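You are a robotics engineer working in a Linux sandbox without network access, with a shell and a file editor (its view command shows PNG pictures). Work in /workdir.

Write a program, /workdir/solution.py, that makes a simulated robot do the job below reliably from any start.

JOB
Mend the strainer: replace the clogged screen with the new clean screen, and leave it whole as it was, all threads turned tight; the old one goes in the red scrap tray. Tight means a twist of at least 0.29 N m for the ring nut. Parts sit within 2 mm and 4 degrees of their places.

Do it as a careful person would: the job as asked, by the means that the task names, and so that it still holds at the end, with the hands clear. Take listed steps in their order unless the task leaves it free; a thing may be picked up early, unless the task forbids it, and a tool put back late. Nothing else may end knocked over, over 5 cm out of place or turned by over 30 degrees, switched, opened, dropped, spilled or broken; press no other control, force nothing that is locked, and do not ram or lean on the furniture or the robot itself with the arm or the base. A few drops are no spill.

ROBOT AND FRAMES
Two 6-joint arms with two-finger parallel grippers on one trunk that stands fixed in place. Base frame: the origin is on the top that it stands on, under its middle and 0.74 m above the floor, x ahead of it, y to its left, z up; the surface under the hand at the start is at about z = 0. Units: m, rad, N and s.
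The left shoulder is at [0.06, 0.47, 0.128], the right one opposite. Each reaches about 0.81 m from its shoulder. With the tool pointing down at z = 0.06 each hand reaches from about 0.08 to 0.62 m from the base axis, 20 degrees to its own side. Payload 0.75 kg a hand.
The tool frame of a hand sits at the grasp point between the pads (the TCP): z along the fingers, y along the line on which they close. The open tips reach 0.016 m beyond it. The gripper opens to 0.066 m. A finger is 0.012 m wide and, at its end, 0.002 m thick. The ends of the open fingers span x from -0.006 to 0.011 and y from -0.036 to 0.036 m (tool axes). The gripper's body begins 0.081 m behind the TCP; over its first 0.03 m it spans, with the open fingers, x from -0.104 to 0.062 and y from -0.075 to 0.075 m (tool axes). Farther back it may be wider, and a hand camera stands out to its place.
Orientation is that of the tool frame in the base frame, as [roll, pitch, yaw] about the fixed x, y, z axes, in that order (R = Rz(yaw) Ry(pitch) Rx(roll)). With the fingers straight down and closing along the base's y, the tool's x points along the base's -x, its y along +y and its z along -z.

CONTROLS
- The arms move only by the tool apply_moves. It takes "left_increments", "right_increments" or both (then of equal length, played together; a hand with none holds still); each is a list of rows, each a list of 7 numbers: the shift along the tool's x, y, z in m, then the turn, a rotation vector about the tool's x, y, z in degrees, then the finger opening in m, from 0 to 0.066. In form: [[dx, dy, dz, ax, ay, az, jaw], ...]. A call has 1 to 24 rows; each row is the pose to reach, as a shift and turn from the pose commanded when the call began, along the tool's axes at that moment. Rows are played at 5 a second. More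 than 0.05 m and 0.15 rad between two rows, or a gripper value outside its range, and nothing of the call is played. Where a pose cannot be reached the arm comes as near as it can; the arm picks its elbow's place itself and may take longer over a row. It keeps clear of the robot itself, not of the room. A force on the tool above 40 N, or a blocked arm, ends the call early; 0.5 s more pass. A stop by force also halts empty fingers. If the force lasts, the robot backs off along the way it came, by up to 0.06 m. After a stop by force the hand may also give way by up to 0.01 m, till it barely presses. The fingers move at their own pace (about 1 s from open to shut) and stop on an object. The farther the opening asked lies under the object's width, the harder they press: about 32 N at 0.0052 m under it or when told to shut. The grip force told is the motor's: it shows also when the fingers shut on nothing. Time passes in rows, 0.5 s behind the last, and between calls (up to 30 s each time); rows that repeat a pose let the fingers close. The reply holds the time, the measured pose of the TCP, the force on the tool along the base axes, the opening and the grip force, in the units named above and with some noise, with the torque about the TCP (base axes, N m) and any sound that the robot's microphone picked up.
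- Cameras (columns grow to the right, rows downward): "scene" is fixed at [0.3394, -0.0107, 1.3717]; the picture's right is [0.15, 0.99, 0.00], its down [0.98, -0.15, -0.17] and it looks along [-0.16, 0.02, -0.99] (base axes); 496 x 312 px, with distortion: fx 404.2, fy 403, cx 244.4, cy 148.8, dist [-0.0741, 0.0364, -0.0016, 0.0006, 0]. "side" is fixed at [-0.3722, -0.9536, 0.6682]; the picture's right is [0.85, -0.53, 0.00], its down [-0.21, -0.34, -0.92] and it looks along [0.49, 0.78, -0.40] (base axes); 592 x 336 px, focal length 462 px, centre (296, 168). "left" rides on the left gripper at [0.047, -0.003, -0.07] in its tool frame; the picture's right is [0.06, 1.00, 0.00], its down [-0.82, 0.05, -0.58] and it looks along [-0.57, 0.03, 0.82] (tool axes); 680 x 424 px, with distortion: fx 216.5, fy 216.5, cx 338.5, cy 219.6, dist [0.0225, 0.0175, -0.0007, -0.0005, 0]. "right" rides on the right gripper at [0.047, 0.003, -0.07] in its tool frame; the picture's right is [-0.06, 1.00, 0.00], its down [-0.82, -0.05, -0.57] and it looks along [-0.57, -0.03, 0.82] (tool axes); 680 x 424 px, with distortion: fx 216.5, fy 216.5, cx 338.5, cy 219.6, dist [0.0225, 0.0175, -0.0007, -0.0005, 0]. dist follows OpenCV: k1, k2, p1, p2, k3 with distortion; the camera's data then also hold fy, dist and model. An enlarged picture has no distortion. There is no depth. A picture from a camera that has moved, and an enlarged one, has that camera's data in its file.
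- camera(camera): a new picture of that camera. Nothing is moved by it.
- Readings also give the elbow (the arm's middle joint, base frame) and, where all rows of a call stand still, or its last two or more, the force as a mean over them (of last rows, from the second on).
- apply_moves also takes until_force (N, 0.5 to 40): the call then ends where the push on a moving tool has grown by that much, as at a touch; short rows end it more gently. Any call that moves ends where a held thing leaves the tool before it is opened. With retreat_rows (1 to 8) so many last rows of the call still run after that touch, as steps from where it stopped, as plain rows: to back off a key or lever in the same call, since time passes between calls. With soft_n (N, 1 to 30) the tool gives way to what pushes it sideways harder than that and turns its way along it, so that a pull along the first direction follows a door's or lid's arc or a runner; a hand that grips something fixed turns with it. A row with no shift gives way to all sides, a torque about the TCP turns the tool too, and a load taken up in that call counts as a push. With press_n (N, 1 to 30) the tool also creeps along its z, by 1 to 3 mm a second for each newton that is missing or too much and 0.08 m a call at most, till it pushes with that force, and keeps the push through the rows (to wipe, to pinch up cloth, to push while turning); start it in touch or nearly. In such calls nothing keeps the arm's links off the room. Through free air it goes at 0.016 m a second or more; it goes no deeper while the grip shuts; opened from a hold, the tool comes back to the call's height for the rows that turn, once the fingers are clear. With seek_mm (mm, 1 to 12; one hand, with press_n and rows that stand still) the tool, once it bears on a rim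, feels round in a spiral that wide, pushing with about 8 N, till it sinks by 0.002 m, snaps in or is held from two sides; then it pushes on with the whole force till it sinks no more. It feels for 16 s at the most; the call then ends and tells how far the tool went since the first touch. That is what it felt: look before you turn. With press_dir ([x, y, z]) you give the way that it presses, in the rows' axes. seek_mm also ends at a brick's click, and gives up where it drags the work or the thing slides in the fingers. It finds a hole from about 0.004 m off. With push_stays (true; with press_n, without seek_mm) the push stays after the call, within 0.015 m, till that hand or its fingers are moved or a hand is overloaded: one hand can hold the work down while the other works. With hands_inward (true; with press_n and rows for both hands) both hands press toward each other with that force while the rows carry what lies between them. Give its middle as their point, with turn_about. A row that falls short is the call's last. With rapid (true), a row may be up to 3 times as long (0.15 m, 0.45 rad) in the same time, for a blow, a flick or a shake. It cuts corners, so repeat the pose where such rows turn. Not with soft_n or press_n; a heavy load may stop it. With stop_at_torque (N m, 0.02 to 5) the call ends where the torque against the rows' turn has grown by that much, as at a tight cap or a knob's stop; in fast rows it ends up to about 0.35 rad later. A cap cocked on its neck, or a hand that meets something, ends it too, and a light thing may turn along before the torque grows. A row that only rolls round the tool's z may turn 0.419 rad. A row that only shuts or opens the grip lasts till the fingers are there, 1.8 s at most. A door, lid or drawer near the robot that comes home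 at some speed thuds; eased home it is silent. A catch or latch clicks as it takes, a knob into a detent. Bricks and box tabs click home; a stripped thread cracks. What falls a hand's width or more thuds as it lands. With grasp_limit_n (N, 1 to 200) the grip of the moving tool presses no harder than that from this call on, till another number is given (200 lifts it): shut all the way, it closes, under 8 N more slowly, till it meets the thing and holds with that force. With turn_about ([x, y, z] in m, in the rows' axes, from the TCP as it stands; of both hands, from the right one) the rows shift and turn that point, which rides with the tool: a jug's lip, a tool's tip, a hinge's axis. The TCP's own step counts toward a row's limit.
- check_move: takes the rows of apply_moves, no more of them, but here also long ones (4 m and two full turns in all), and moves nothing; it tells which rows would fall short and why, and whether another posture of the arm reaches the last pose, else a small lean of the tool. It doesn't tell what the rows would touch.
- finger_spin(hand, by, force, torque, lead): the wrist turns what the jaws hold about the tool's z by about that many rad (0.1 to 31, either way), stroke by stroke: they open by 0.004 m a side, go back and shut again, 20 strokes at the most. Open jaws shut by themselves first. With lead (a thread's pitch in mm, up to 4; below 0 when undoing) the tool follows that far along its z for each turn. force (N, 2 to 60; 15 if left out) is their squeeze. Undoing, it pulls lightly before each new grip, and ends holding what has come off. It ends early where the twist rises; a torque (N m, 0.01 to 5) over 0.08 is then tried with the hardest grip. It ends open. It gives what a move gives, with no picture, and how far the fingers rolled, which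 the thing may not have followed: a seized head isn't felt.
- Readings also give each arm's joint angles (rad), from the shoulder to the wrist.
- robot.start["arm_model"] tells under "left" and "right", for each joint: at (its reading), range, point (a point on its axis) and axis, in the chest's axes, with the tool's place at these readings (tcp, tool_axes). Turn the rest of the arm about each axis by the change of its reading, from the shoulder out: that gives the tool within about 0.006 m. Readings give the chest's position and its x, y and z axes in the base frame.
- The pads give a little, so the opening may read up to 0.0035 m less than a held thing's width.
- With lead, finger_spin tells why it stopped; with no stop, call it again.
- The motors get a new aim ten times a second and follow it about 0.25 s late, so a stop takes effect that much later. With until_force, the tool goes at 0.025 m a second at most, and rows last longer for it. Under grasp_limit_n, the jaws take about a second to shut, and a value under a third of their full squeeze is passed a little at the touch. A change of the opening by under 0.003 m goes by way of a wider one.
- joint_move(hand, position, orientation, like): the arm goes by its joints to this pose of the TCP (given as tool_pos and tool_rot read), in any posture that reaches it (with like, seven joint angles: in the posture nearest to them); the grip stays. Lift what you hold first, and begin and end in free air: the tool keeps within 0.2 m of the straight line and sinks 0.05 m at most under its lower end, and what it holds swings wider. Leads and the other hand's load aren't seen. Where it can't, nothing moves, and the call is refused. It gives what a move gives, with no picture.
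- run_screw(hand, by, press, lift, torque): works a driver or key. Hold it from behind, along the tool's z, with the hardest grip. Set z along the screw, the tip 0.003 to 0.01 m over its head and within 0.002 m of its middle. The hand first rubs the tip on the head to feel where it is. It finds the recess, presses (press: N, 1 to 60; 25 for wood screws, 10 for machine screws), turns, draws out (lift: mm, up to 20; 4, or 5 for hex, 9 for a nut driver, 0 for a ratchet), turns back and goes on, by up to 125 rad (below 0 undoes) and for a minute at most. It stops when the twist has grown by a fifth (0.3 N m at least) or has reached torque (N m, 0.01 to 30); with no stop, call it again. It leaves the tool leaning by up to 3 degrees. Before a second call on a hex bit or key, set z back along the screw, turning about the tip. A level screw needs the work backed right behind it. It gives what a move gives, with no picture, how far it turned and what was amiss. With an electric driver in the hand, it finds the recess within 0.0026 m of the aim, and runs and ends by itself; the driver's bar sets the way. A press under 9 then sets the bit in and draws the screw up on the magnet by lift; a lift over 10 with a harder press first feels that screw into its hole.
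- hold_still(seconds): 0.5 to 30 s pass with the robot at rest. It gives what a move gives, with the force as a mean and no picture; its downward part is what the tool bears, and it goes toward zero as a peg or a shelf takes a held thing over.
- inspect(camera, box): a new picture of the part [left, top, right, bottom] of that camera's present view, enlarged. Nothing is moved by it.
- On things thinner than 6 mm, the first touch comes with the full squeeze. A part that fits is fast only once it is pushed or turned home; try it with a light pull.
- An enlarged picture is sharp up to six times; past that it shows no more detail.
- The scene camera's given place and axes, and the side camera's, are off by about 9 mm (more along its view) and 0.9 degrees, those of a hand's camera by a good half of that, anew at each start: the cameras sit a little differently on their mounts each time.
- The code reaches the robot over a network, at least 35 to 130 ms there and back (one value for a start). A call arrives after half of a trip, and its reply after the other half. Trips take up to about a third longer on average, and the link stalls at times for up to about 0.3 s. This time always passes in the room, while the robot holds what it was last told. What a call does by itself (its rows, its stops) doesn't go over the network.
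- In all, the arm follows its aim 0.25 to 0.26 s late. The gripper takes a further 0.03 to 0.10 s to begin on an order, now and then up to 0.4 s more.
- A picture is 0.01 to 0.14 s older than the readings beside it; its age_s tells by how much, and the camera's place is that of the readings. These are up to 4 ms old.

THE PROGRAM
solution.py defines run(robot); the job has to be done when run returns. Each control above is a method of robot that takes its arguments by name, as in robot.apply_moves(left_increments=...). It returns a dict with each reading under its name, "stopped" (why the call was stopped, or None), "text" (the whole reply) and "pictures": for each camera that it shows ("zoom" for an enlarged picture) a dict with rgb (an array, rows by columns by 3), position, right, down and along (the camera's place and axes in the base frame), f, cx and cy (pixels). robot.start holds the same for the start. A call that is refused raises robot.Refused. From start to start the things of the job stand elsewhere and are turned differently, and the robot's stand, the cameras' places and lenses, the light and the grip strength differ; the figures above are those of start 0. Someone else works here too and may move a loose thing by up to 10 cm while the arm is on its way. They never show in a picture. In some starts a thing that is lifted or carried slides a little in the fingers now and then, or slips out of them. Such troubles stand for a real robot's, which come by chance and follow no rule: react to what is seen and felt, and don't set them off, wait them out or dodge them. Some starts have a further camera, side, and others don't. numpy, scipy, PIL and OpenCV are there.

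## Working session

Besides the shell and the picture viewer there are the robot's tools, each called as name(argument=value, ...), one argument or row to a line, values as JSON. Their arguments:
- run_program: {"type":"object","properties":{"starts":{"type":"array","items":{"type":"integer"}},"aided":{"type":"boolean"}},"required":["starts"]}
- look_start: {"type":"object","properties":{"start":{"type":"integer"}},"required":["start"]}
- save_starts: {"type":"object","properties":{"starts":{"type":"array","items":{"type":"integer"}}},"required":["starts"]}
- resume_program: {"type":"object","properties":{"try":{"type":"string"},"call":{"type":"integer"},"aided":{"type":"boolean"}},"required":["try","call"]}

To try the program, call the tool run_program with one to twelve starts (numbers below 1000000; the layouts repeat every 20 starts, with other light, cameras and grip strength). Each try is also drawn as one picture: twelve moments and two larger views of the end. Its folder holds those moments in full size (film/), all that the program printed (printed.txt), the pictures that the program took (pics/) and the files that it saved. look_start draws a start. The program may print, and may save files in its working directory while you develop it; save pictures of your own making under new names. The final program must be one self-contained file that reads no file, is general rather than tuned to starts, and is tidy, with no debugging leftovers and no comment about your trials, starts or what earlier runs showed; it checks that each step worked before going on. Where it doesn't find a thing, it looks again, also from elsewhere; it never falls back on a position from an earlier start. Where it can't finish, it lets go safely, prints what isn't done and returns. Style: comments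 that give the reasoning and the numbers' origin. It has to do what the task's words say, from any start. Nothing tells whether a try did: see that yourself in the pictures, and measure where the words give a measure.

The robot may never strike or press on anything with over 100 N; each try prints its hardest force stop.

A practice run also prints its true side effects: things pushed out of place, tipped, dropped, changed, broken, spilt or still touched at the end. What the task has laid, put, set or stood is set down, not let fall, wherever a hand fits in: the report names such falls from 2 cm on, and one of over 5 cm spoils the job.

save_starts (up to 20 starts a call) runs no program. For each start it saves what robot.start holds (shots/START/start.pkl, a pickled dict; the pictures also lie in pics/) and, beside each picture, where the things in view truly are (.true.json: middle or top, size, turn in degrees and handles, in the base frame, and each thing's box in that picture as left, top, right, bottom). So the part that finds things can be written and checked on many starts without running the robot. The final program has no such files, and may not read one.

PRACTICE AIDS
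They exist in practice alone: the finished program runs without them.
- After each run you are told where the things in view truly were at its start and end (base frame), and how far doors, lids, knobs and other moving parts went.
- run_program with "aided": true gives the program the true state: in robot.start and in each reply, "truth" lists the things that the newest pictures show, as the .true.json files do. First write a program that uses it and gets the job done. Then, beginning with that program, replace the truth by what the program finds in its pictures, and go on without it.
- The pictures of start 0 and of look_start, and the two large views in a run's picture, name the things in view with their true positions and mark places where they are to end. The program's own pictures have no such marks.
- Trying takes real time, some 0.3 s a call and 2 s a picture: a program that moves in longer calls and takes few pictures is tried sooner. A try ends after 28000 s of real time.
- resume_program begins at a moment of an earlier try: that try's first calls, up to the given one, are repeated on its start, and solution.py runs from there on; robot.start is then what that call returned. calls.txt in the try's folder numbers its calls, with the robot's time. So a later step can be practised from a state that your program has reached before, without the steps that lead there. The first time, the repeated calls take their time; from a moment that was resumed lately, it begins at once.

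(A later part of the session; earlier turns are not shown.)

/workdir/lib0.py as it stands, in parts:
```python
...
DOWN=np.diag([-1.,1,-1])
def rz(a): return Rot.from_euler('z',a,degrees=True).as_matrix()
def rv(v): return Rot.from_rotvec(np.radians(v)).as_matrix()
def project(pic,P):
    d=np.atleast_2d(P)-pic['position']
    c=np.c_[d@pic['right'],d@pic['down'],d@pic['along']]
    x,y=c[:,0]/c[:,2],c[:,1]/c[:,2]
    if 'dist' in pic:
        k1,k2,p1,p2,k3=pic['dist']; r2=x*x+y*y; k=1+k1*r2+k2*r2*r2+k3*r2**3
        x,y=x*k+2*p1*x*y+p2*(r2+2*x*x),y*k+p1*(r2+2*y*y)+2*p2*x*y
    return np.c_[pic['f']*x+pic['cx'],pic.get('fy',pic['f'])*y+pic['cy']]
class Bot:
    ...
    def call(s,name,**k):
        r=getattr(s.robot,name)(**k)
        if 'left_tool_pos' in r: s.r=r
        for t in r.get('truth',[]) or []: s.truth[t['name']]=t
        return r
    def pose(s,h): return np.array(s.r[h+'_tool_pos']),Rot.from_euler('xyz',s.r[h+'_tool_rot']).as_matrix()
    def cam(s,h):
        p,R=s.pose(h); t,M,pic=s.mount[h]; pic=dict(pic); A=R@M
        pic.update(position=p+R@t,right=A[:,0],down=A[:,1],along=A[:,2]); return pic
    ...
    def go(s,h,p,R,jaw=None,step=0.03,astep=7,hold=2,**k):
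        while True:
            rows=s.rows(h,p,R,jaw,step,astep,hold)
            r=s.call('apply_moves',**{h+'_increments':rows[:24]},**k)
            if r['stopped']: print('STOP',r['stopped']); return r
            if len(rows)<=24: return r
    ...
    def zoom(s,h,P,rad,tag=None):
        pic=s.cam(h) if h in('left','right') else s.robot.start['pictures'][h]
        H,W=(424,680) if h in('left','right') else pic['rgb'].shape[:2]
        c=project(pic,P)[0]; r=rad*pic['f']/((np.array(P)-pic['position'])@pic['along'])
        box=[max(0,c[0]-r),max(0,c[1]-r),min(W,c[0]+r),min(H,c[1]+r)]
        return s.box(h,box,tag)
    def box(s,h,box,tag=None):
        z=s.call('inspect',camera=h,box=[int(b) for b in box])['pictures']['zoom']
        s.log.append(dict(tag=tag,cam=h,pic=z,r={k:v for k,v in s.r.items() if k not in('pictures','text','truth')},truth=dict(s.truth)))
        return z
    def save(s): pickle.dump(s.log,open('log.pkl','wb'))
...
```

View /workdir/v/m.png

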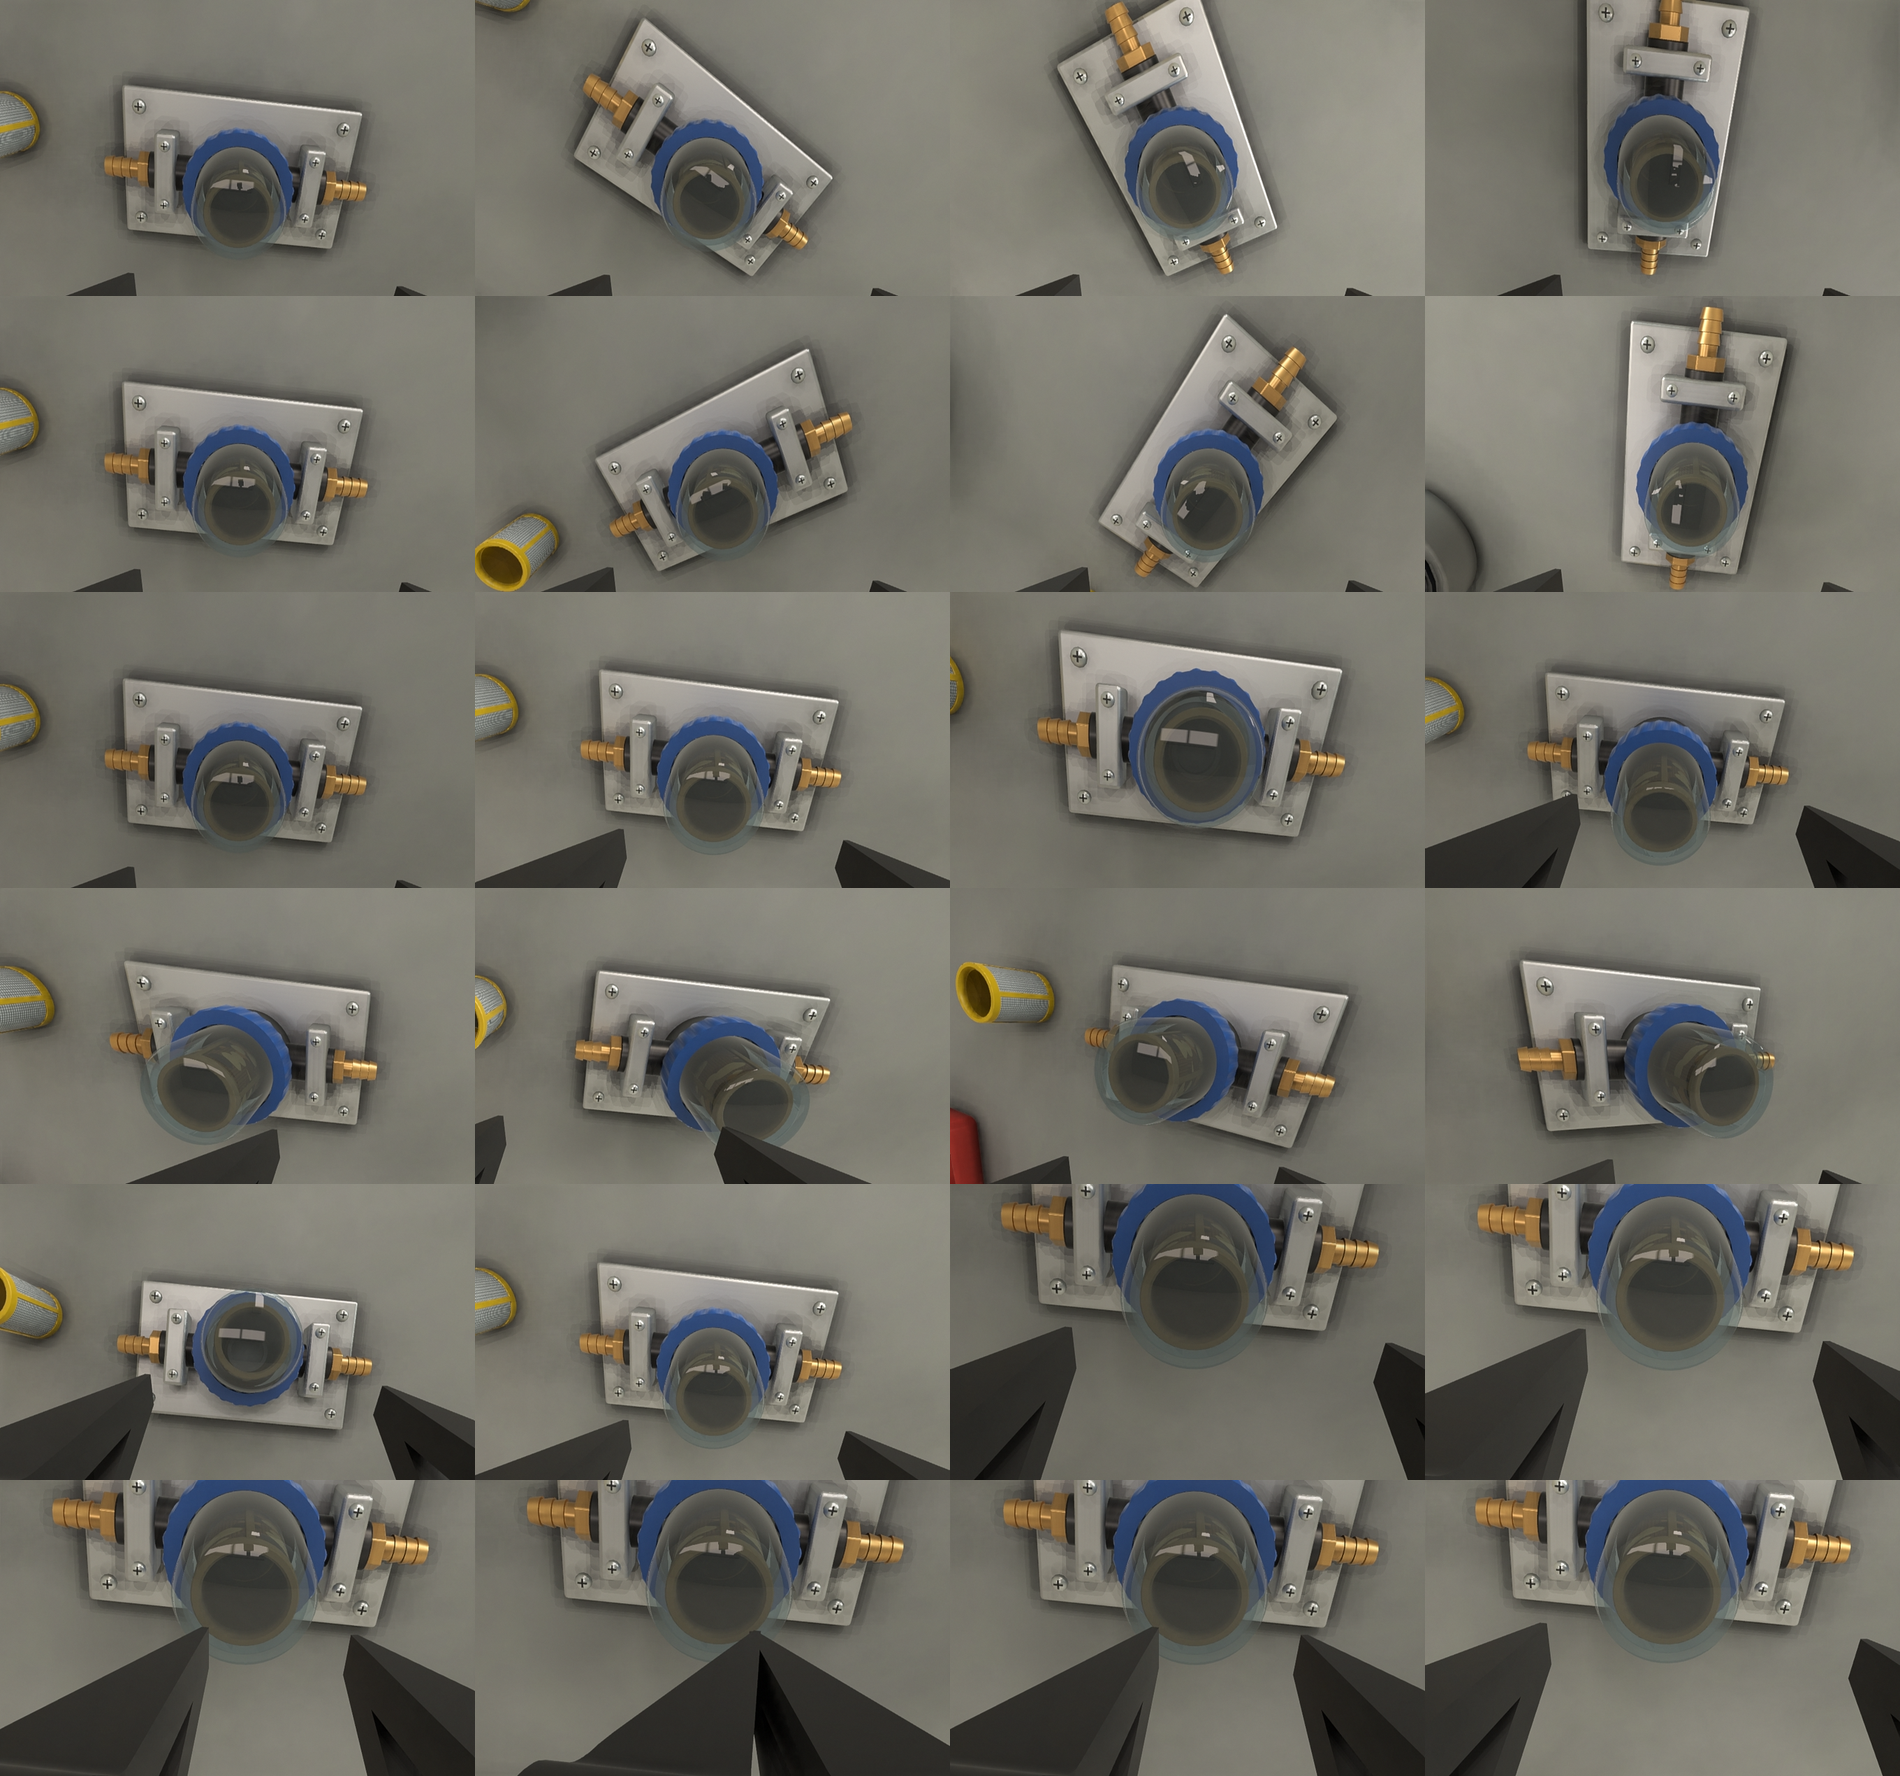

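```bash
cd /workdir; cat > ba0.py <<'E'
from lib0 import *
L=pickle.load(open('runs/003_start16/log.pkl','rb'))
S=np.array([0.2,0.08,0])
def rect(pic,z,half=0.07,res=0.0002):
    g=np.arange(-half,half,res); Y,X=np.meshgrid(g,g)
    uv=project(pic,np.c_[X.ravel(),Y.ravel(),np.full(X.size,z)]+S).astype(np.float32).reshape(len(g),len(g),2)
    return cv2.remap(pic['rgb'],uv[...,0],uv[...,1],cv2.INTER_CUBIC)
a=np.hstack([rect(L[10]['pic'],0.006),rect(L[9]['pic'],0.006)])
from PIL import Image
Image.fromarray(a).save('v/m.png')
E
python3 ba0.py
```

```text
(no output)
```

View /workdir/v/m.png

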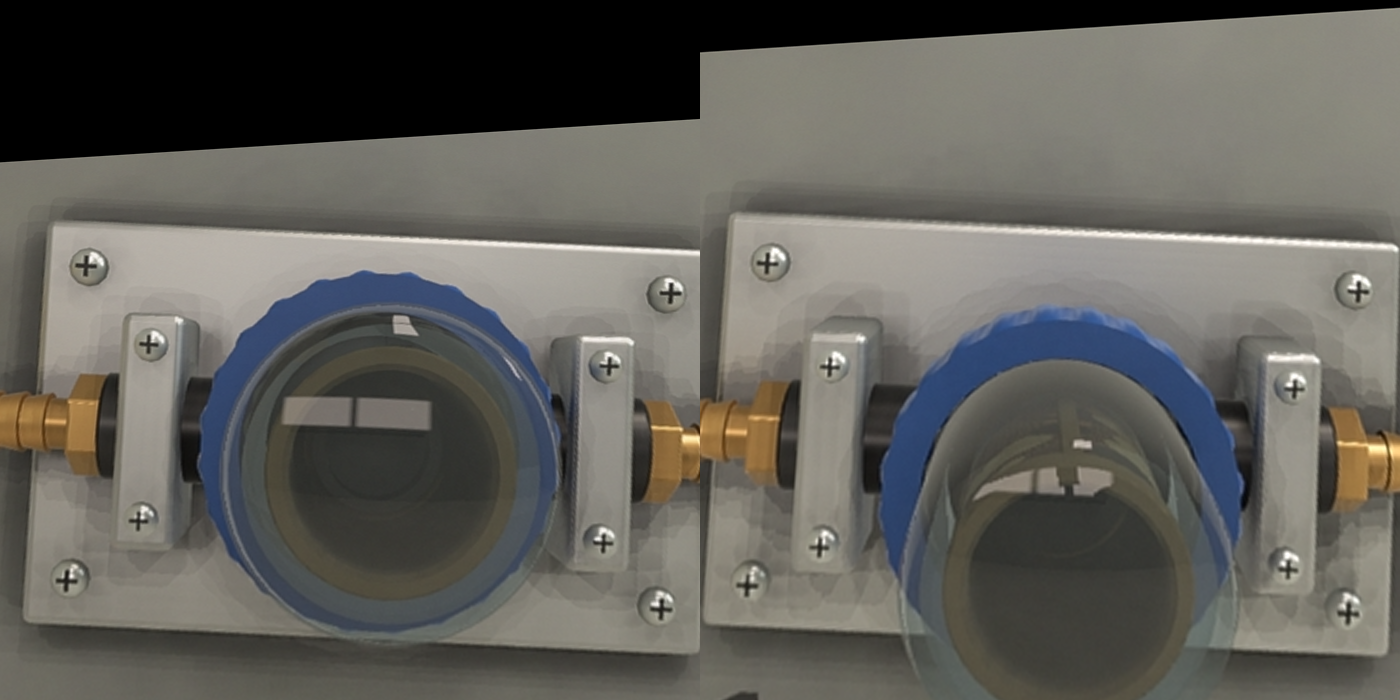

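```bash
cd /workdir; cat > ba1.py <<'E'
from lib0 import *
from scipy.optimize import least_squares
from scipy import ndimage as ndi
from PIL import Image
L=[l for l in pickle.load(open('runs/003_start16/log.pkl','rb')) if l['tag']=='plate']
S=np.array([0.2,0.08,0])
def model(g): return np.array([[sx*a,sy*b,z] for a,b,z in(g[:3],g[3:]) for sx in(-1,1) for sy in(-1,1)])
G=np.array([0.032,0.058,0.008,0.015,0.040,0.032])
def cross(res,arm=0.0021,w=0.00035,R=0.0028):
    n=int(R/res); g=np.arange(-n*4-1.5,n*4+2)*res/4; X,Y=np.meshgrid(g,g)
    m=(((abs(X)<arm)&(abs(Y)<w))|((abs(Y)<arm)&(abs(X)<w))).astype(np.float32)
    m=m.reshape(2*n+1,4,2*n+1,4).mean((1,3)); return -cv2.GaussianBlur(m,(0,0),0.00025/res)
def rect(pic,C,half,res):
    n=int(half/res); g=np.arange(-n,n+1)*res; Y,X=np.meshgrid(g,g)
    uv=project(pic,np.c_[X.ravel(),Y.ravel(),np.zeros(X.size)]+C).astype(np.float32).reshape(len(g),len(g),2)
    return cv2.remap(cv2.cvtColor(pic['rgb'],cv2.COLOR_RGB2GRAY).astype(np.float32),uv[...,0],uv[...,1],cv2.INTER_CUBIC,borderMode=cv2.BORDER_REPLICATE),n
def moved(pic,x):
    p=dict(pic); R=Rot.from_rotvec(x[3:]).as_matrix()
    p['position']=pic['position']+x[:3]
    for k in('right','down','along'): p[k]=R@pic[k]
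    return p
def hp(im,res): return im-cv2.GaussianBlur(im,(0,0),0.0012/res)
obs=[];xs=[];vis=[]
for l in L:
    pic=l['pic']; res=0.0003; C=S+[0,0,0.008]
    im,n=rect(pic,C,0.11,res); T=cross(res); k=T.shape[0]//2
    sc=np.pad(cv2.matchTemplate(hp(im,res),hp(np.pad(T,10),res)[10:-10,10:-10],cv2.TM_CCOEFF_NORMED),k)
    pk=np.argwhere((sc==ndi.maximum_filter(sc,9))&(sc>0.45)); pk=pk[np.argsort(-sc[tuple(pk.T)])][:14]
    P=(pk-n)*res
    M=model(G)+S; c=pic['position']; Q=(c+(M-c)*((0.008-c[2])/(M[:,2]-c[2]))[:,None]-S)[:,:2]
    zq=Q@[1,1j]; zp=P@[1,1j]; best=(0,)
    for i in range(8):
      for j in range(i):
        for a in range(len(zp)):
          for b in range(len(zp)):
            if a==b: continue
            s=(zp[a]-zp[b])/(zq[i]-zq[j])
            if abs(s-1)>0.15: continue
            z=zp[a]+s*(zq-zq[i])
            if abs(z.mean()-zq.mean())>0.035: continue
            d=abs(z[:,None]-zp[None]); v=np.maximum(0,1-(d.min(1)/0.005)**2).sum()
            if v>best[0]: best=(v,d.min(1)<0.005,d.argmin(1))
    ok=best[1]; uv=project(pic,np.c_[P[best[2]],np.zeros(8)]+C)
    x=least_squares(lambda x:np.r_[(project(moved(pic,x),M[ok])-uv[ok]).ravel(),x[:3]/0.02,x[3:]/0.1],np.zeros(6)).x
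    xs.append(x); print(np.round(sc[tuple(pk.T)],2),ok.sum())
for it in range(3):
    obs=[]
    for i,l in enumerate(L):
        pic=moved(l['pic'],xs[i]); res=0.00015;T=cross(res); k=T.shape[0]//2
        for j,m in enumerate(model(G)+S):
            im,n=rect(pic,m,0.007,res)
            sc=cv2.matchTemplate(hp(im,res),hp(np.pad(T,20),res)[20:-20,20:-20],cv2.TM_CCOEFF_NORMED)
            a,b=np.unravel_index(sc.argmax(),sc.shape)
            if sc.max()<0.55 or min(a,b)==0 or max(a,b)==len(sc)-1: continue
            da=0.5*(sc[a-1,b]-sc[a+1,b])/(sc[a-1,b]-2*sc[a,b]+sc[a+1,b]);db=0.5*(sc[a,b-1]-sc[a,b+1])/(sc[a,b-1]-2*sc[a,b]+sc[a,b+1])
            obs.append((i,j,project(pic,m+np.r_[a+da+k-n,b+db+k-n,0]*res)[0],sc.max()))
    def f(v):
        g=np.r_[v[0],0.058,0.008,v[1:4]]; M=model(g)+S
        pics=[moved(l['pic'],v[4+6*i:10+6*i]) for i,l in enumerate(L)]
        return np.concatenate([project(pics[i],M[j])[0]-uv for i,j,uv,_ in obs])
    r=least_squares(f,np.r_[G[0],G[3:],np.ravel(xs)],loss='soft_l1',f_scale=0.3)
    G=np.r_[r.x[0],0.058,0.008,r.x[1:4]]; xs=r.x[4:].reshape(-1,6)
    print(G*1000,len(obs),np.sqrt(np.mean(r.fun**2)),np.abs(r.fun).max())
for i,l in enumerate(L):
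    pic=l['pic']; p=np.array(l['r']['left_tool_pos']); R=Rot.from_rotvec(xs[i][3:]).as_matrix()
    pt=pic['position']+xs[i][:3]+R@(p-pic['position'])
    print(i,sum(o[0]==i for o in obs),'cam',np.round(xs[i][:3]*1000,1),'tcp',np.round((pt-p)*1000,1),'rot',np.round(np.degrees(xs[i][3:]),2),l['r']['left_joint angles'])
pickle.dump((G,xs),open('ba1.pkl','wb'))
E
python3 ba1.py
```

```text
[0.82 0.81 0.81 0.79 0.78 0.74 0.73 0.71 0.62 0.62 0.59 0.57 0.57 0.57] 8
[0.85 0.84 0.81 0.78 0.72 0.72 0.71 0.69 0.65 0.62 0.59 0.59 0.58 0.58] 8
[0.86 0.84 0.82 0.78 0.74 0.73 0.69 0.64 0.64 0.61 0.61 0.6  0.6  0.6 ] 8
[0.86 0.82 0.78 0.78 0.75 0.69 0.63 0.62 0.61 0.6  0.58 0.57 0.57 0.57] 8
[0.87 0.85 0.79 0.76 0.76 0.74 0.72 0.71 0.63 0.6  0.6  0.57 0.57 0.57] 8
[0.89 0.86 0.8  0.79 0.75 0.74 0.69 0.68 0.63 0.62 0.59 0.57 0.56 0.56] 8
[0.85 0.82 0.77 0.74 0.73 0.71 0.67 0.67 0.6  0.6  0.59 0.59 0.59 0.58] 8
[0.81 0.8  0.78 0.76 0.76 0.7  0.68 0.68 0.62 0.6  0.59 0.57 0.57 0.56] 8
[0.87 0.83 0.81 0.78 0.76 0.73 0.7  0.68 0.61 0.61 0.6  0.6  0.59 0.56] 8
[0.87 0.83 0.79 0.78 0.77 0.76 0.74 0.7  0.59 0.58 0.58 0.58 0.57 0.57] 8
[0.82 0.82 0.78 0.77 0.73 0.72 0.7  0.67 0.62 0.62 0.59 0.58 0.58 0.57] 8
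[0.85 0.8  0.8  0.79 0.78 0.76 0.74 0.6  0.59 0.59 0.57 0.57 0.57 0.56] 7
[0.82 0.82 0.79 0.76 0.74 0.68 0.6  0.58 0.57 0.56 0.55 0.54 0.53 0.53] 6
[0.86 0.82 0.78 0.77 0.77 0.73 0.62 0.56 0.55 0.55 0.55 0.54 0.54 0.54] 6
[0.8  0.75 0.71 0.68 0.66 0.66 0.62 0.61 0.6  0.59 0.57 0.57 0.56 0.56] 6
[0.86 0.82 0.79 0.76 0.68 0.59 0.59 0.57 0.55 0.55 0.55 0.54 0.54 0.53] 6
[0.79 0.73 0.69 0.69 0.66 0.63 0.63 0.62 0.62 0.59 0.57 0.56 0.56 0.54] 7
[0.86 0.85 0.82 0.81 0.8  0.76 0.75 0.71 0.61 0.58 0.57 0.57 0.56 0.55] 8
[30.8859 58.      8.     15.4453 40.6447 30.4342] 130 0.07736460281378904 0.2579221582373066
[30.8857 58.      8.     15.4442 40.6447 30.4322] 132 0.07450004074059192 0.24661138763292456
[30.8857 58.      8.     15.4442 40.6446 30.432 ] 132 0.07464350745554921 0.24467670285548593
0 8 cam [-3.8 -4.5 -2.6] tcp [-7.9 -2.4 -5.1] rot [0.24 3.23 2.31] [1.227, 0.188, 0.0, 1.421, 0.0, 1.531, 1.229]
1 8 cam [ 1.7 -6.4 -3.3] tcp [-3.4 -4.7 -5.2] rot [0.24 3.21 2.3 ] [1.227, 0.18, 0.0, 1.431, 0.0, 1.524, 1.747]
2 8 cam [ 7.4 -5.8 -4.7] tcp [ 1.8 -4.8 -5.5] rot [0.29 3.22 2.27] [1.225, 0.18, 0.0, 1.419, 0.0, 1.529, 2.271]
3 7 cam [12.1 -2.  -6.3] tcp [ 6.3 -1.9 -5.7] rot [0.28 3.17 2.32] [1.223, 0.185, 0.0, 1.422, 0.003, 1.529, 2.794]
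4 8 cam [-3.8 -4.3 -2.6] tcp [-7.9 -2.2 -5.1] rot [0.21 3.16 2.31] [1.229, 0.194, 0.0, 1.422, -0.003, 1.536, 1.229]
5 8 cam [-7.4  0.6 -2.5] tcp [-10.6   2.5  -4.8] rot [0.19 3.21 2.33] [1.227, 0.194, 0.0, 1.422, -0.002, 1.531, 0.7]
6 8 cam [-8.3  6.9 -3.3] tcp [-10.7   8.1  -4.7] rot [0.12 3.24 2.33] [1.225, 0.192, 0.0, 1.422, -0.002, 1.532, 0.18]
7 8 cam [-6.1 12.8 -4.6] tcp [-8.2 12.9 -4.7] rot [0.01 3.27 2.29] [1.227, 0.19, 0.0, 1.422, -0.002, 1.532, -0.347]
8 8 cam [-4.  -4.3 -2.6] tcp [-8.1 -2.3 -5. ] rot [0.19 3.21 2.29] [1.227, 0.187, 0.0, 1.421, 0.002, 1.531, 1.23]
9 8 cam [-3.6 -4.6 -1.1] tcp [-7.6 -2.1 -3.6] rot [0.23 3.16 2.77] [1.227, 0.199, 0.0, 1.56, 0.002, 1.37, 1.23]
10 8 cam [-4.5 -4.5 -0.8] tcp [-8.8 -2.5 -3.4] rot [-0.1   3.25  2.72] [1.14, 0.26, 0.0, 1.492, 0.0, 1.393, 1.14]
11 7 cam [-2.4 -4.9 -0.9] tcp [-6.5 -2.2 -3.4] rot [0.41 3.18 2.83] [1.272, 0.187, 0.0, 1.592, 0.002, 1.363, 1.271]
12 6 cam [-4.7 -6.6 -1. ] tcp [-8.7 -4.5 -3.5] rot [-0.18  3.14  2.91] [1.157, -0.007, 0.0, 1.84, 0.002, 1.304, 1.154]
13 6 cam [-2.7 -2.3 -1.1] tcp [-6.7  0.2 -3.5] rot [0.55 3.08 2.44] [1.274, 0.447, 0.0, 1.199, 0.002, 1.497, 1.278]
14 6 cam [-3.7 -3.8  2.6] tcp [-6.7 -2.6  0. ] rot [-0.75  3.71  2.67] [1.026, -0.108, 0.0, 2.026, 0.297, 0.86, 0.869]
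15 5 cam [-3.4 -4.  -4.7] tcp [-7.4 -1.7 -6.3] rot [0.57 2.46 2.14] [1.269, 0.702, 0.0, 0.827, -0.14, 2.026, 1.23]
16 7 cam [ 0.1 -4.2  4.6] tcp [-4.8 -4.2  4.1] rot [-0.22  3.28  2.15] [0.99, 0.393, 0.0, 1.353, 0.368, 1.642, 0.97]
17 8 cam [-3.3 -4.6 -1. ] tcp [-7.4 -2.1 -3.5] rot [0.23 3.19 2.81] [1.229, 0.202, 0.0, 1.566, -0.003, 1.37, 1.227]
```

```bash
cd /workdir; python3 -c "
import pickle,numpy as np
from PIL import Image
L=[l for l in pickle.load(open('runs/003_start16/log.pkl','rb')) if l['tag']=='tips']
a=np.vstack([np.hstack([L[0]['pic']['rgb'],L[1]['pic']['rgb']]),np.hstack([L[2]['pic']['rgb'],L[3]['pic']['rgb']])])
a=(255*(a/255.)**0.55).astype('uint8')
Image.fromarray(a).save('v/m.png')
print({k:v for k,v in L[0]['pic'].items() if k!='rgb'})
"
```

```text
{'position': array([0.1525, 0.0787, 0.221 ]), 'right': array([-0.0578,  0.9983, -0.0026]), 'down': array([0.8129, 0.0486, 0.5804]), 'along': array([ 0.5796,  0.0314, -0.8143]), 'f': 706.0, 'cx': 350.9, 'cy': 307.3, 'age_s': 0.044}
```

View /workdir/v/m.png

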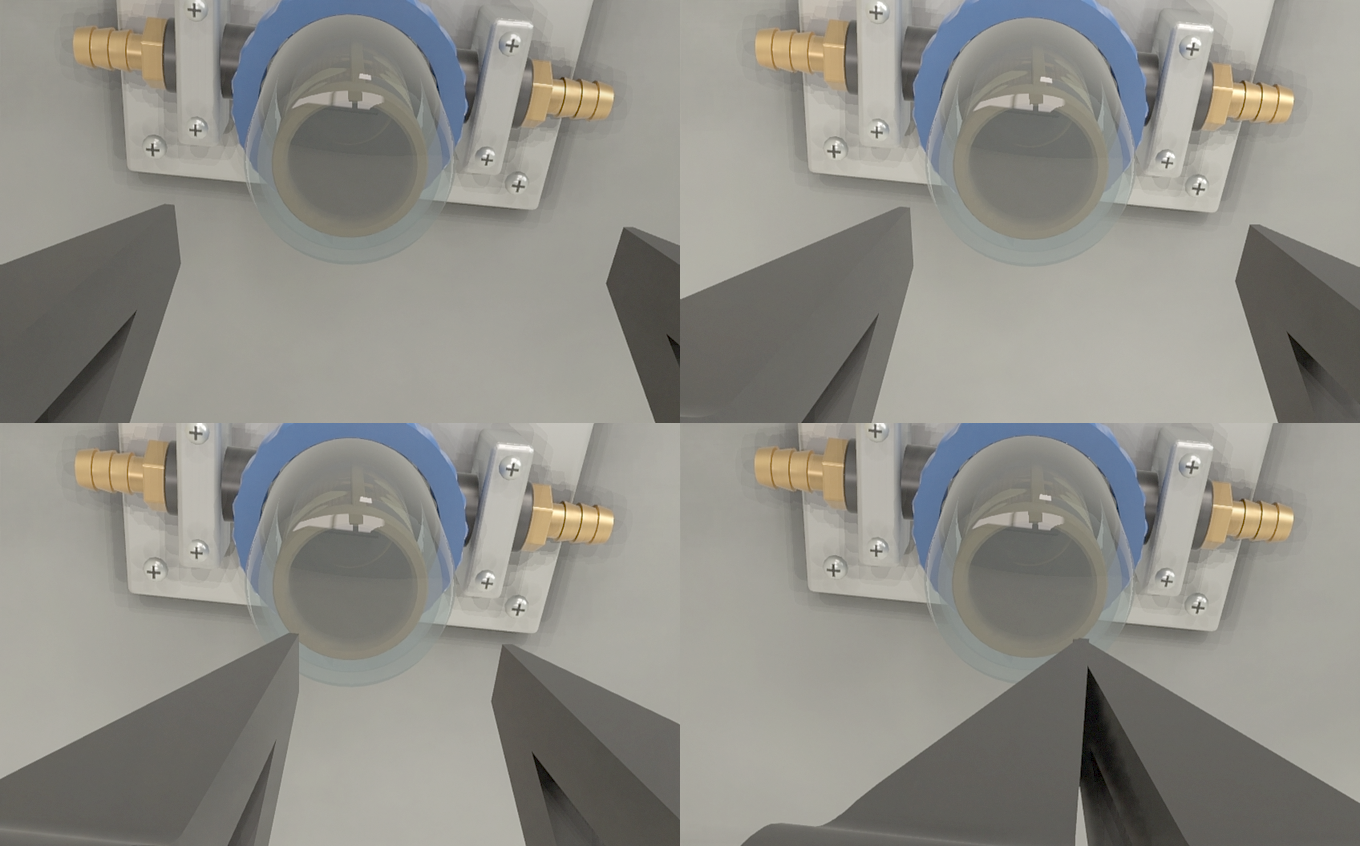

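```bash
cd /workdir; cat > e2.py <<'E'
def run(robot):
    b=Bot(robot); h='left'
    S=np.array(b.truth['ring nut']['centre'])*[1,1,0]
    p,R=b.pose(h); b.go(h,p*[1,1,0]+[0,0,0.29],R); b.go(h,S+[0,0,0.27],DOWN)
    views=[((0,0,0.2),0,(0,0)),((0,0,0.2),45,(0,0)),((0,0,0.2),90,(0,0)),((0,0,0.2),-45,(0,0)),((0,0,0.2),-90,(0,0)),((0,0,0.2),0,(0,0)),
      ((0,0,0.14),0,(0,0)),((0.0,0.07,0.15),0,(0,0)),((0.0,-0.07,0.15),0,(0,0)),((0.02,-0.04,0.15),0,(25,0)),((0.03,0,0.15),0,(0,25))]
    for d,yaw,(tx,ty) in views:
        p=S+d; R=rv([tx,ty,0])@rz(yaw)@DOWN
        b.go(h,p,R); b.go(h,p,R); b.call('hold_still',seconds=0.5)
        b.zoom(h,S+[0,0,0.02],0.095,'plate')
    b.go(h,[0.14,0.22,0.2],DOWN)
    p,R=b.pose('right'); b.go('right',p*[1,1,0]+[0,0,0.29],R); b.go('right',[0.14,-0.27,0.22],DOWN)
    for h in('left','right'):
      for w in (0.066,0.04,0.02):
        b.jaw[h]=w; b.call('apply_moves',**{h+'_increments':[[0,0,0,0,0,0,w]]*6})
        c=project(b.cam(h),b.pose(h)[0]+b.pose(h)[1][:,2]*0.005)[0]
        b.box(h,[c[0]-130,c[1]-60,c[0]+130,c[1]+100],'tips')
    b.log.append(dict(tag='model',arm=robot.start['arm_model'],mount=b.mount))
    b.save()
E
cat lib0.py e2.py > solution.py
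```

```text
(no output)
```

run_program(
  starts=[2,4,6,10,12,17,18,19],
  aided=true,
)

```text
start 2: the program ran to its end; ended at 77 s after 61 calls; force stops 0; side effects: none; picture: runs/004_start2/film.png
truly, at the start (base frame, m): clean screen middle [0.103, 0.044, 0.028], turned -46.0 degrees; strainer bowl middle [0.2, 0.08, 0.071], turned -90.0 degrees; ring nut middle [0.2, 0.08, 0.046], turned -90.0 degrees; clogged screen middle [0.2, 0.08, 0.066], turned -90.0 degrees; red scrap tray top [0.35, -0.21, 0.004], turned -93.0 degrees; leaflet middle [0.476, 0.137, 0.133], turned -86.0 degrees; scrap tray middle [0.35, -0.21, 0.018], turned -93.0 degrees; descaler tub middle [0.585, -0.165, 0.048], turned -99.0 degrees; spring tub middle [0.51, -0.37, 0.03], turned -106.0 degrees; sealant bottle middle [0.445, 0.44, 0.051], turned -77.0 degrees; gaskets carton middle [0.605, -0.29, 0.025], turned -93.0 degrees; oil bottle middle [0.57, 0.395, 0.061], turned -79.0 degrees; washer tub middle [0.495, -0.46, 0.022], turned -109.0 degrees
truly, at the end (base frame, m): clean screen middle [0.103, 0.044, 0.028], turned -46.0 degrees; strainer bowl middle [0.2, 0.08, 0.071], turned -90.0 degrees; ring nut middle [0.2, 0.08, 0.046], turned -90.0 degrees; clogged screen middle [0.2, 0.08, 0.066], turned -90.0 degrees; red scrap tray top [0.35, -0.21, 0.004], turned -93.0 degrees; scrap tray middle [0.35, -0.21, 0.018], turned -93.0 degrees; leaflet middle [0.476, 0.137, 0.133], turned -86.0 degrees; sealant bottle middle [0.445, 0.44, 0.051], turned -77.0 degrees; spring tub middle [0.51, -0.37, 0.03], turned -106.0 degrees; washer tub middle [0.495, -0.46, 0.022], turned -109.0 degrees

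start 4: the program ran to its end; ended at 73 s after 61 calls; force stops 0; side effects: none; picture: runs/004_start4/film.png
truly, at the start (base frame, m): clean screen middle [0.155, -0.116, 0.028], turned 64.0 degrees; strainer bowl middle [0.2, 0.08, 0.071], turned -90.0 degrees; ring nut middle [0.2, 0.08, 0.046], turned -90.0 degrees; clogged screen middle [0.2, 0.08, 0.066], turned -90.0 degrees; red scrap tray top [0.35, -0.21, 0.004], turned -93.0 degrees; leaflet middle [0.483, 0.119, 0.133], turned -88.0 degrees; scrap tray middle [0.35, -0.21, 0.018], turned -93.0 degrees; descaler tub middle [0.585, -0.165, 0.048], turned -99.0 degrees; spring tub middle [0.51, -0.37, 0.03], turned -106.0 degrees; gaskets carton middle [0.605, -0.29, 0.025], turned -93.0 degrees; washer tub middle [0.495, -0.46, 0.022], turned -109.0 degrees; sealant bottle middle [0.445, 0.44, 0.051], turned -77.0 degrees; oil bottle middle [0.57, 0.395, 0.061], turned -79.0 degrees; hose tails carton middle [0.6, -0.44, 0.03], turned -86.0 degrees
truly, at the end (base frame, m): clean screen middle [0.155, -0.116, 0.028], turned 64.0 degrees; strainer bowl middle [0.2, 0.08, 0.071], turned -90.0 degrees; ring nut middle [0.2, 0.08, 0.046], turned -90.0 degrees; clogged screen middle [0.2, 0.08, 0.066], turned -90.0 degrees; red scrap tray top [0.35, -0.21, 0.004], turned -93.0 degrees; scrap tray middle [0.35, -0.21, 0.018], turned -93.0 degrees; leaflet middle [0.483, 0.119, 0.133], turned -88.0 degrees; sealant bottle middle [0.445, 0.44, 0.051], turned -77.0 degrees; spring tub middle [0.51, -0.37, 0.03], turned -106.0 degrees; washer tub middle [0.495, -0.46, 0.022], turned -109.0 degrees

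start 6: the program ran to its end; ended at 77 s after 61 calls; force stops 0; side effects: none; picture: runs/004_start6/film.png
truly, at the start (base frame, m): clean screen middle [0.278, -0.011, 0.028], turned 174.0 degrees; strainer bowl middle [0.2, 0.08, 0.071], turned -90.0 degrees; ring nut middle [0.2, 0.08, 0.046], turned -90.0 degrees; clogged screen middle [0.2, 0.08, 0.066], turned -90.0 degrees; red scrap tray top [0.35, -0.21, 0.004], turned -93.0 degrees; leaflet middle [0.477, 0.121, 0.133], turned -105.0 degrees; scrap tray middle [0.35, -0.21, 0.018], turned -93.0 degrees; descaler tub middle [0.585, -0.165, 0.048], turned -99.0 degrees; spring tub middle [0.51, -0.37, 0.03], turned -106.0 degrees; sealant bottle middle [0.445, 0.44, 0.051], turned -77.0 degrees; gaskets carton middle [0.605, -0.29, 0.025], turned -93.0 degrees; oil bottle middle [0.57, 0.395, 0.061], turned -79.0 degrees; washer tub middle [0.495, -0.46, 0.022], turned -109.0 degrees
truly, at the end (base frame, m): clean screen middle [0.278, -0.011, 0.028], turned 174.0 degrees; strainer bowl middle [0.2, 0.08, 0.071], turned -90.0 degrees; ring nut middle [0.2, 0.08, 0.046], turned -90.0 degrees; clogged screen middle [0.2, 0.08, 0.066], turned -90.0 degrees; red scrap tray top [0.35, -0.21, 0.004], turned -93.0 degrees; scrap tray middle [0.35, -0.21, 0.018], turned -93.0 degrees; leaflet middle [0.477, 0.121, 0.133], turned -105.0 degrees; sealant bottle middle [0.445, 0.44, 0.051], turned -77.0 degrees; spring tub middle [0.51, -0.37, 0.03], turned -106.0 degrees

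start 10: the program ran to its end; ended at 75 s after 61 calls; force stops 0; side effects: none; picture: runs/004_start10/film.png
truly, at the start (base frame, m): clean screen middle [0.322, 0.081, 0.028], turned -107.0 degrees; strainer bowl middle [0.2, 0.08, 0.071], turned -90.0 degrees; ring nut middle [0.2, 0.08, 0.046], turned -90.0 degrees; clogged screen middle [0.2, 0.08, 0.066], turned -90.0 degrees; red scrap tray top [0.35, -0.21, 0.004], turned -93.0 degrees; leaflet middle [0.505, 0.11, 0.133], turned -87.0 degrees; scrap tray middle [0.35, -0.21, 0.018], turned -93.0 degrees; descaler tub middle [0.585, -0.165, 0.048], turned -99.0 degrees; sealant bottle middle [0.445, 0.44, 0.051], turned -77.0 degrees; spring tub middle [0.51, -0.37, 0.03], turned -106.0 degrees; gaskets carton middle [0.605, -0.29, 0.025], turned -93.0 degrees; oil bottle middle [0.57, 0.395, 0.061], turned -79.0 degrees
truly, at the end (base frame, m): clean screen middle [0.322, 0.081, 0.028], turned -107.0 degrees; strainer bowl middle [0.2, 0.08, 0.071], turned -90.0 degrees; ring nut middle [0.2, 0.08, 0.046], turned -90.0 degrees; clogged screen middle [0.2, 0.08, 0.066], turned -90.0 degrees; red scrap tray top [0.35, -0.21, 0.004], turned -93.0 degrees; scrap tray middle [0.35, -0.21, 0.018], turned -93.0 degrees; leaflet middle [0.505, 0.11, 0.133], turned -87.0 degrees; sealant bottle middle [0.445, 0.44, 0.051], turned -77.0 degrees; spring tub middle [0.51, -0.37, 0.03], turned -106.0 degrees

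start 12: the program ran to its end; ended at 74 s after 61 calls; force stops 0; side effects: none; picture: runs/004_start12/film.png
truly, at the start (base frame, m): clean screen middle [0.145, -0.005, 0.028], turned 131.0 degrees; strainer bowl middle [0.3, 0.08, 0.071], turned -90.0 degrees; ring nut middle [0.3, 0.08, 0.046], turned -90.0 degrees; clogged screen middle [0.3, 0.08, 0.066], turned -90.0 degrees; red scrap tray top [0.366, -0.151, 0.004], turned -121.0 degrees; scrap tray middle [0.366, -0.151, 0.018], turned -121.0 degrees; leaflet middle [0.596, 0.112, 0.133], turned -84.0 degrees; descaler tub middle [0.685, -0.165, 0.048], turned -99.0 degrees; sealant bottle middle [0.545, 0.44, 0.051], turned -77.0 degrees; spring tub middle [0.61, -0.37, 0.03], turned -106.0 degrees
truly, at the end (base frame, m): clean screen middle [0.145, -0.005, 0.028], turned 131.0 degrees; strainer bowl middle [0.3, 0.08, 0.071], turned -90.0 degrees; ring nut middle [0.3, 0.08, 0.046], turned -90.0 degrees; clogged screen middle [0.3, 0.08, 0.066], turned -90.0 degrees; red scrap tray top [0.366, -0.151, 0.004], turned -121.0 degrees; scrap tray middle [0.366, -0.151, 0.018], turned -121.0 degrees

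start 17: the program ran to its end; ended at 72 s after 61 calls; force stops 0; side effects: none; picture: runs/004_start17/film.png
truly, at the start (base frame, m): clean screen middle [0.214, 0.049, 0.028], turned -105.0 degrees; strainer bowl middle [0.3, 0.08, 0.071], turned -90.0 degrees; ring nut middle [0.3, 0.08, 0.046], turned -90.0 degrees; clogged screen middle [0.3, 0.08, 0.066], turned -90.0 degrees; red scrap tray top [0.356, -0.083, 0.004], turned 58.0 degrees; scrap tray middle [0.356, -0.083, 0.018], turned 58.0 degrees; leaflet middle [0.571, 0.12, 0.133], turned -91.0 degrees; sealant bottle middle [0.545, 0.44, 0.051], turned -77.0 degrees
truly, at the end (base frame, m): clean screen middle [0.214, 0.049, 0.028], turned -105.0 degrees; strainer bowl middle [0.3, 0.08, 0.071], turned -90.0 degrees; ring nut middle [0.3, 0.08, 0.046], turned -90.0 degrees; clogged screen middle [0.3, 0.08, 0.066], turned -90.0 degrees; red scrap tray top [0.356, -0.083, 0.004], turned 58.0 degrees; scrap tray middle [0.356, -0.083, 0.018], turned 58.0 degrees; leaflet middle [0.571, 0.12, 0.133], turned -91.0 degrees

start 18: the program ran to its end; ended at 75 s after 61 calls; force stops 0; side effects: none; picture: runs/004_start18/film.png
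truly, at the start (base frame, m): clean screen middle [0.208, -0.108, 0.028], turned 136.0 degrees; strainer bowl middle [0.3, 0.08, 0.071], turned -90.0 degrees; ring nut middle [0.3, 0.08, 0.046], turned -90.0 degrees; clogged screen middle [0.3, 0.08, 0.066], turned -90.0 degrees; red scrap tray top [0.322, -0.131, 0.004], turned 178.0 degrees; scrap tray middle [0.322, -0.131, 0.018], turned 178.0 degrees; leaflet middle [0.524, 0.175, 0.133], turned -89.0 degrees; descaler tub middle [0.685, -0.165, 0.048], turned -99.0 degrees; sealant bottle middle [0.545, 0.44, 0.051], turned -77.0 degrees; spring tub middle [0.61, -0.37, 0.03], turned -106.0 degrees
truly, at the end (base frame, m): clean screen middle [0.208, -0.108, 0.028], turned 136.0 degrees; strainer bowl middle [0.3, 0.08, 0.071], turned -90.0 degrees; ring nut middle [0.3, 0.08, 0.046], turned -90.0 degrees; clogged screen middle [0.3, 0.08, 0.066], turned -90.0 degrees; red scrap tray top [0.322, -0.131, 0.004], turned 178.0 degrees; scrap tray middle [0.322, -0.131, 0.018], turned 178.0 degrees; leaflet middle [0.524, 0.175, 0.133], turned -89.0 degrees

start 19: the program ran to its end; ended at 76 s after 61 calls; force stops 0; side effects: none; picture: runs/004_start19/film.png
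truly, at the start (base frame, m): clean screen middle [0.211, -0.177, 0.028], turned -130.0 degrees; strainer bowl middle [0.3, 0.08, 0.071], turned -90.0 degrees; ring nut middle [0.3, 0.08, 0.046], turned -90.0 degrees; clogged screen middle [0.3, 0.08, 0.066], turned -90.0 degrees; red scrap tray top [0.45, -0.21, 0.004], turned -93.0 degrees; scrap tray middle [0.45, -0.21, 0.018], turned -93.0 degrees; leaflet middle [0.594, 0.128, 0.133], turned -91.0 degrees; spring tub middle [0.61, -0.37, 0.03], turned -106.0 degrees; descaler tub middle [0.685, -0.165, 0.048], turned -99.0 degrees; sealant bottle middle [0.545, 0.44, 0.051], turned -77.0 degrees
truly, at the end (base frame, m): clean screen middle [0.211, -0.177, 0.028], turned -130.0 degrees; strainer bowl middle [0.3, 0.08, 0.071], turned -90.0 degrees; ring nut middle [0.3, 0.08, 0.046], turned -90.0 degrees; clogged screen middle [0.3, 0.08, 0.066], turned -90.0 degrees; red scrap tray top [0.45, -0.21, 0.004], turned -93.0 degrees; scrap tray middle [0.45, -0.21, 0.018], turned -93.0 degrees
```

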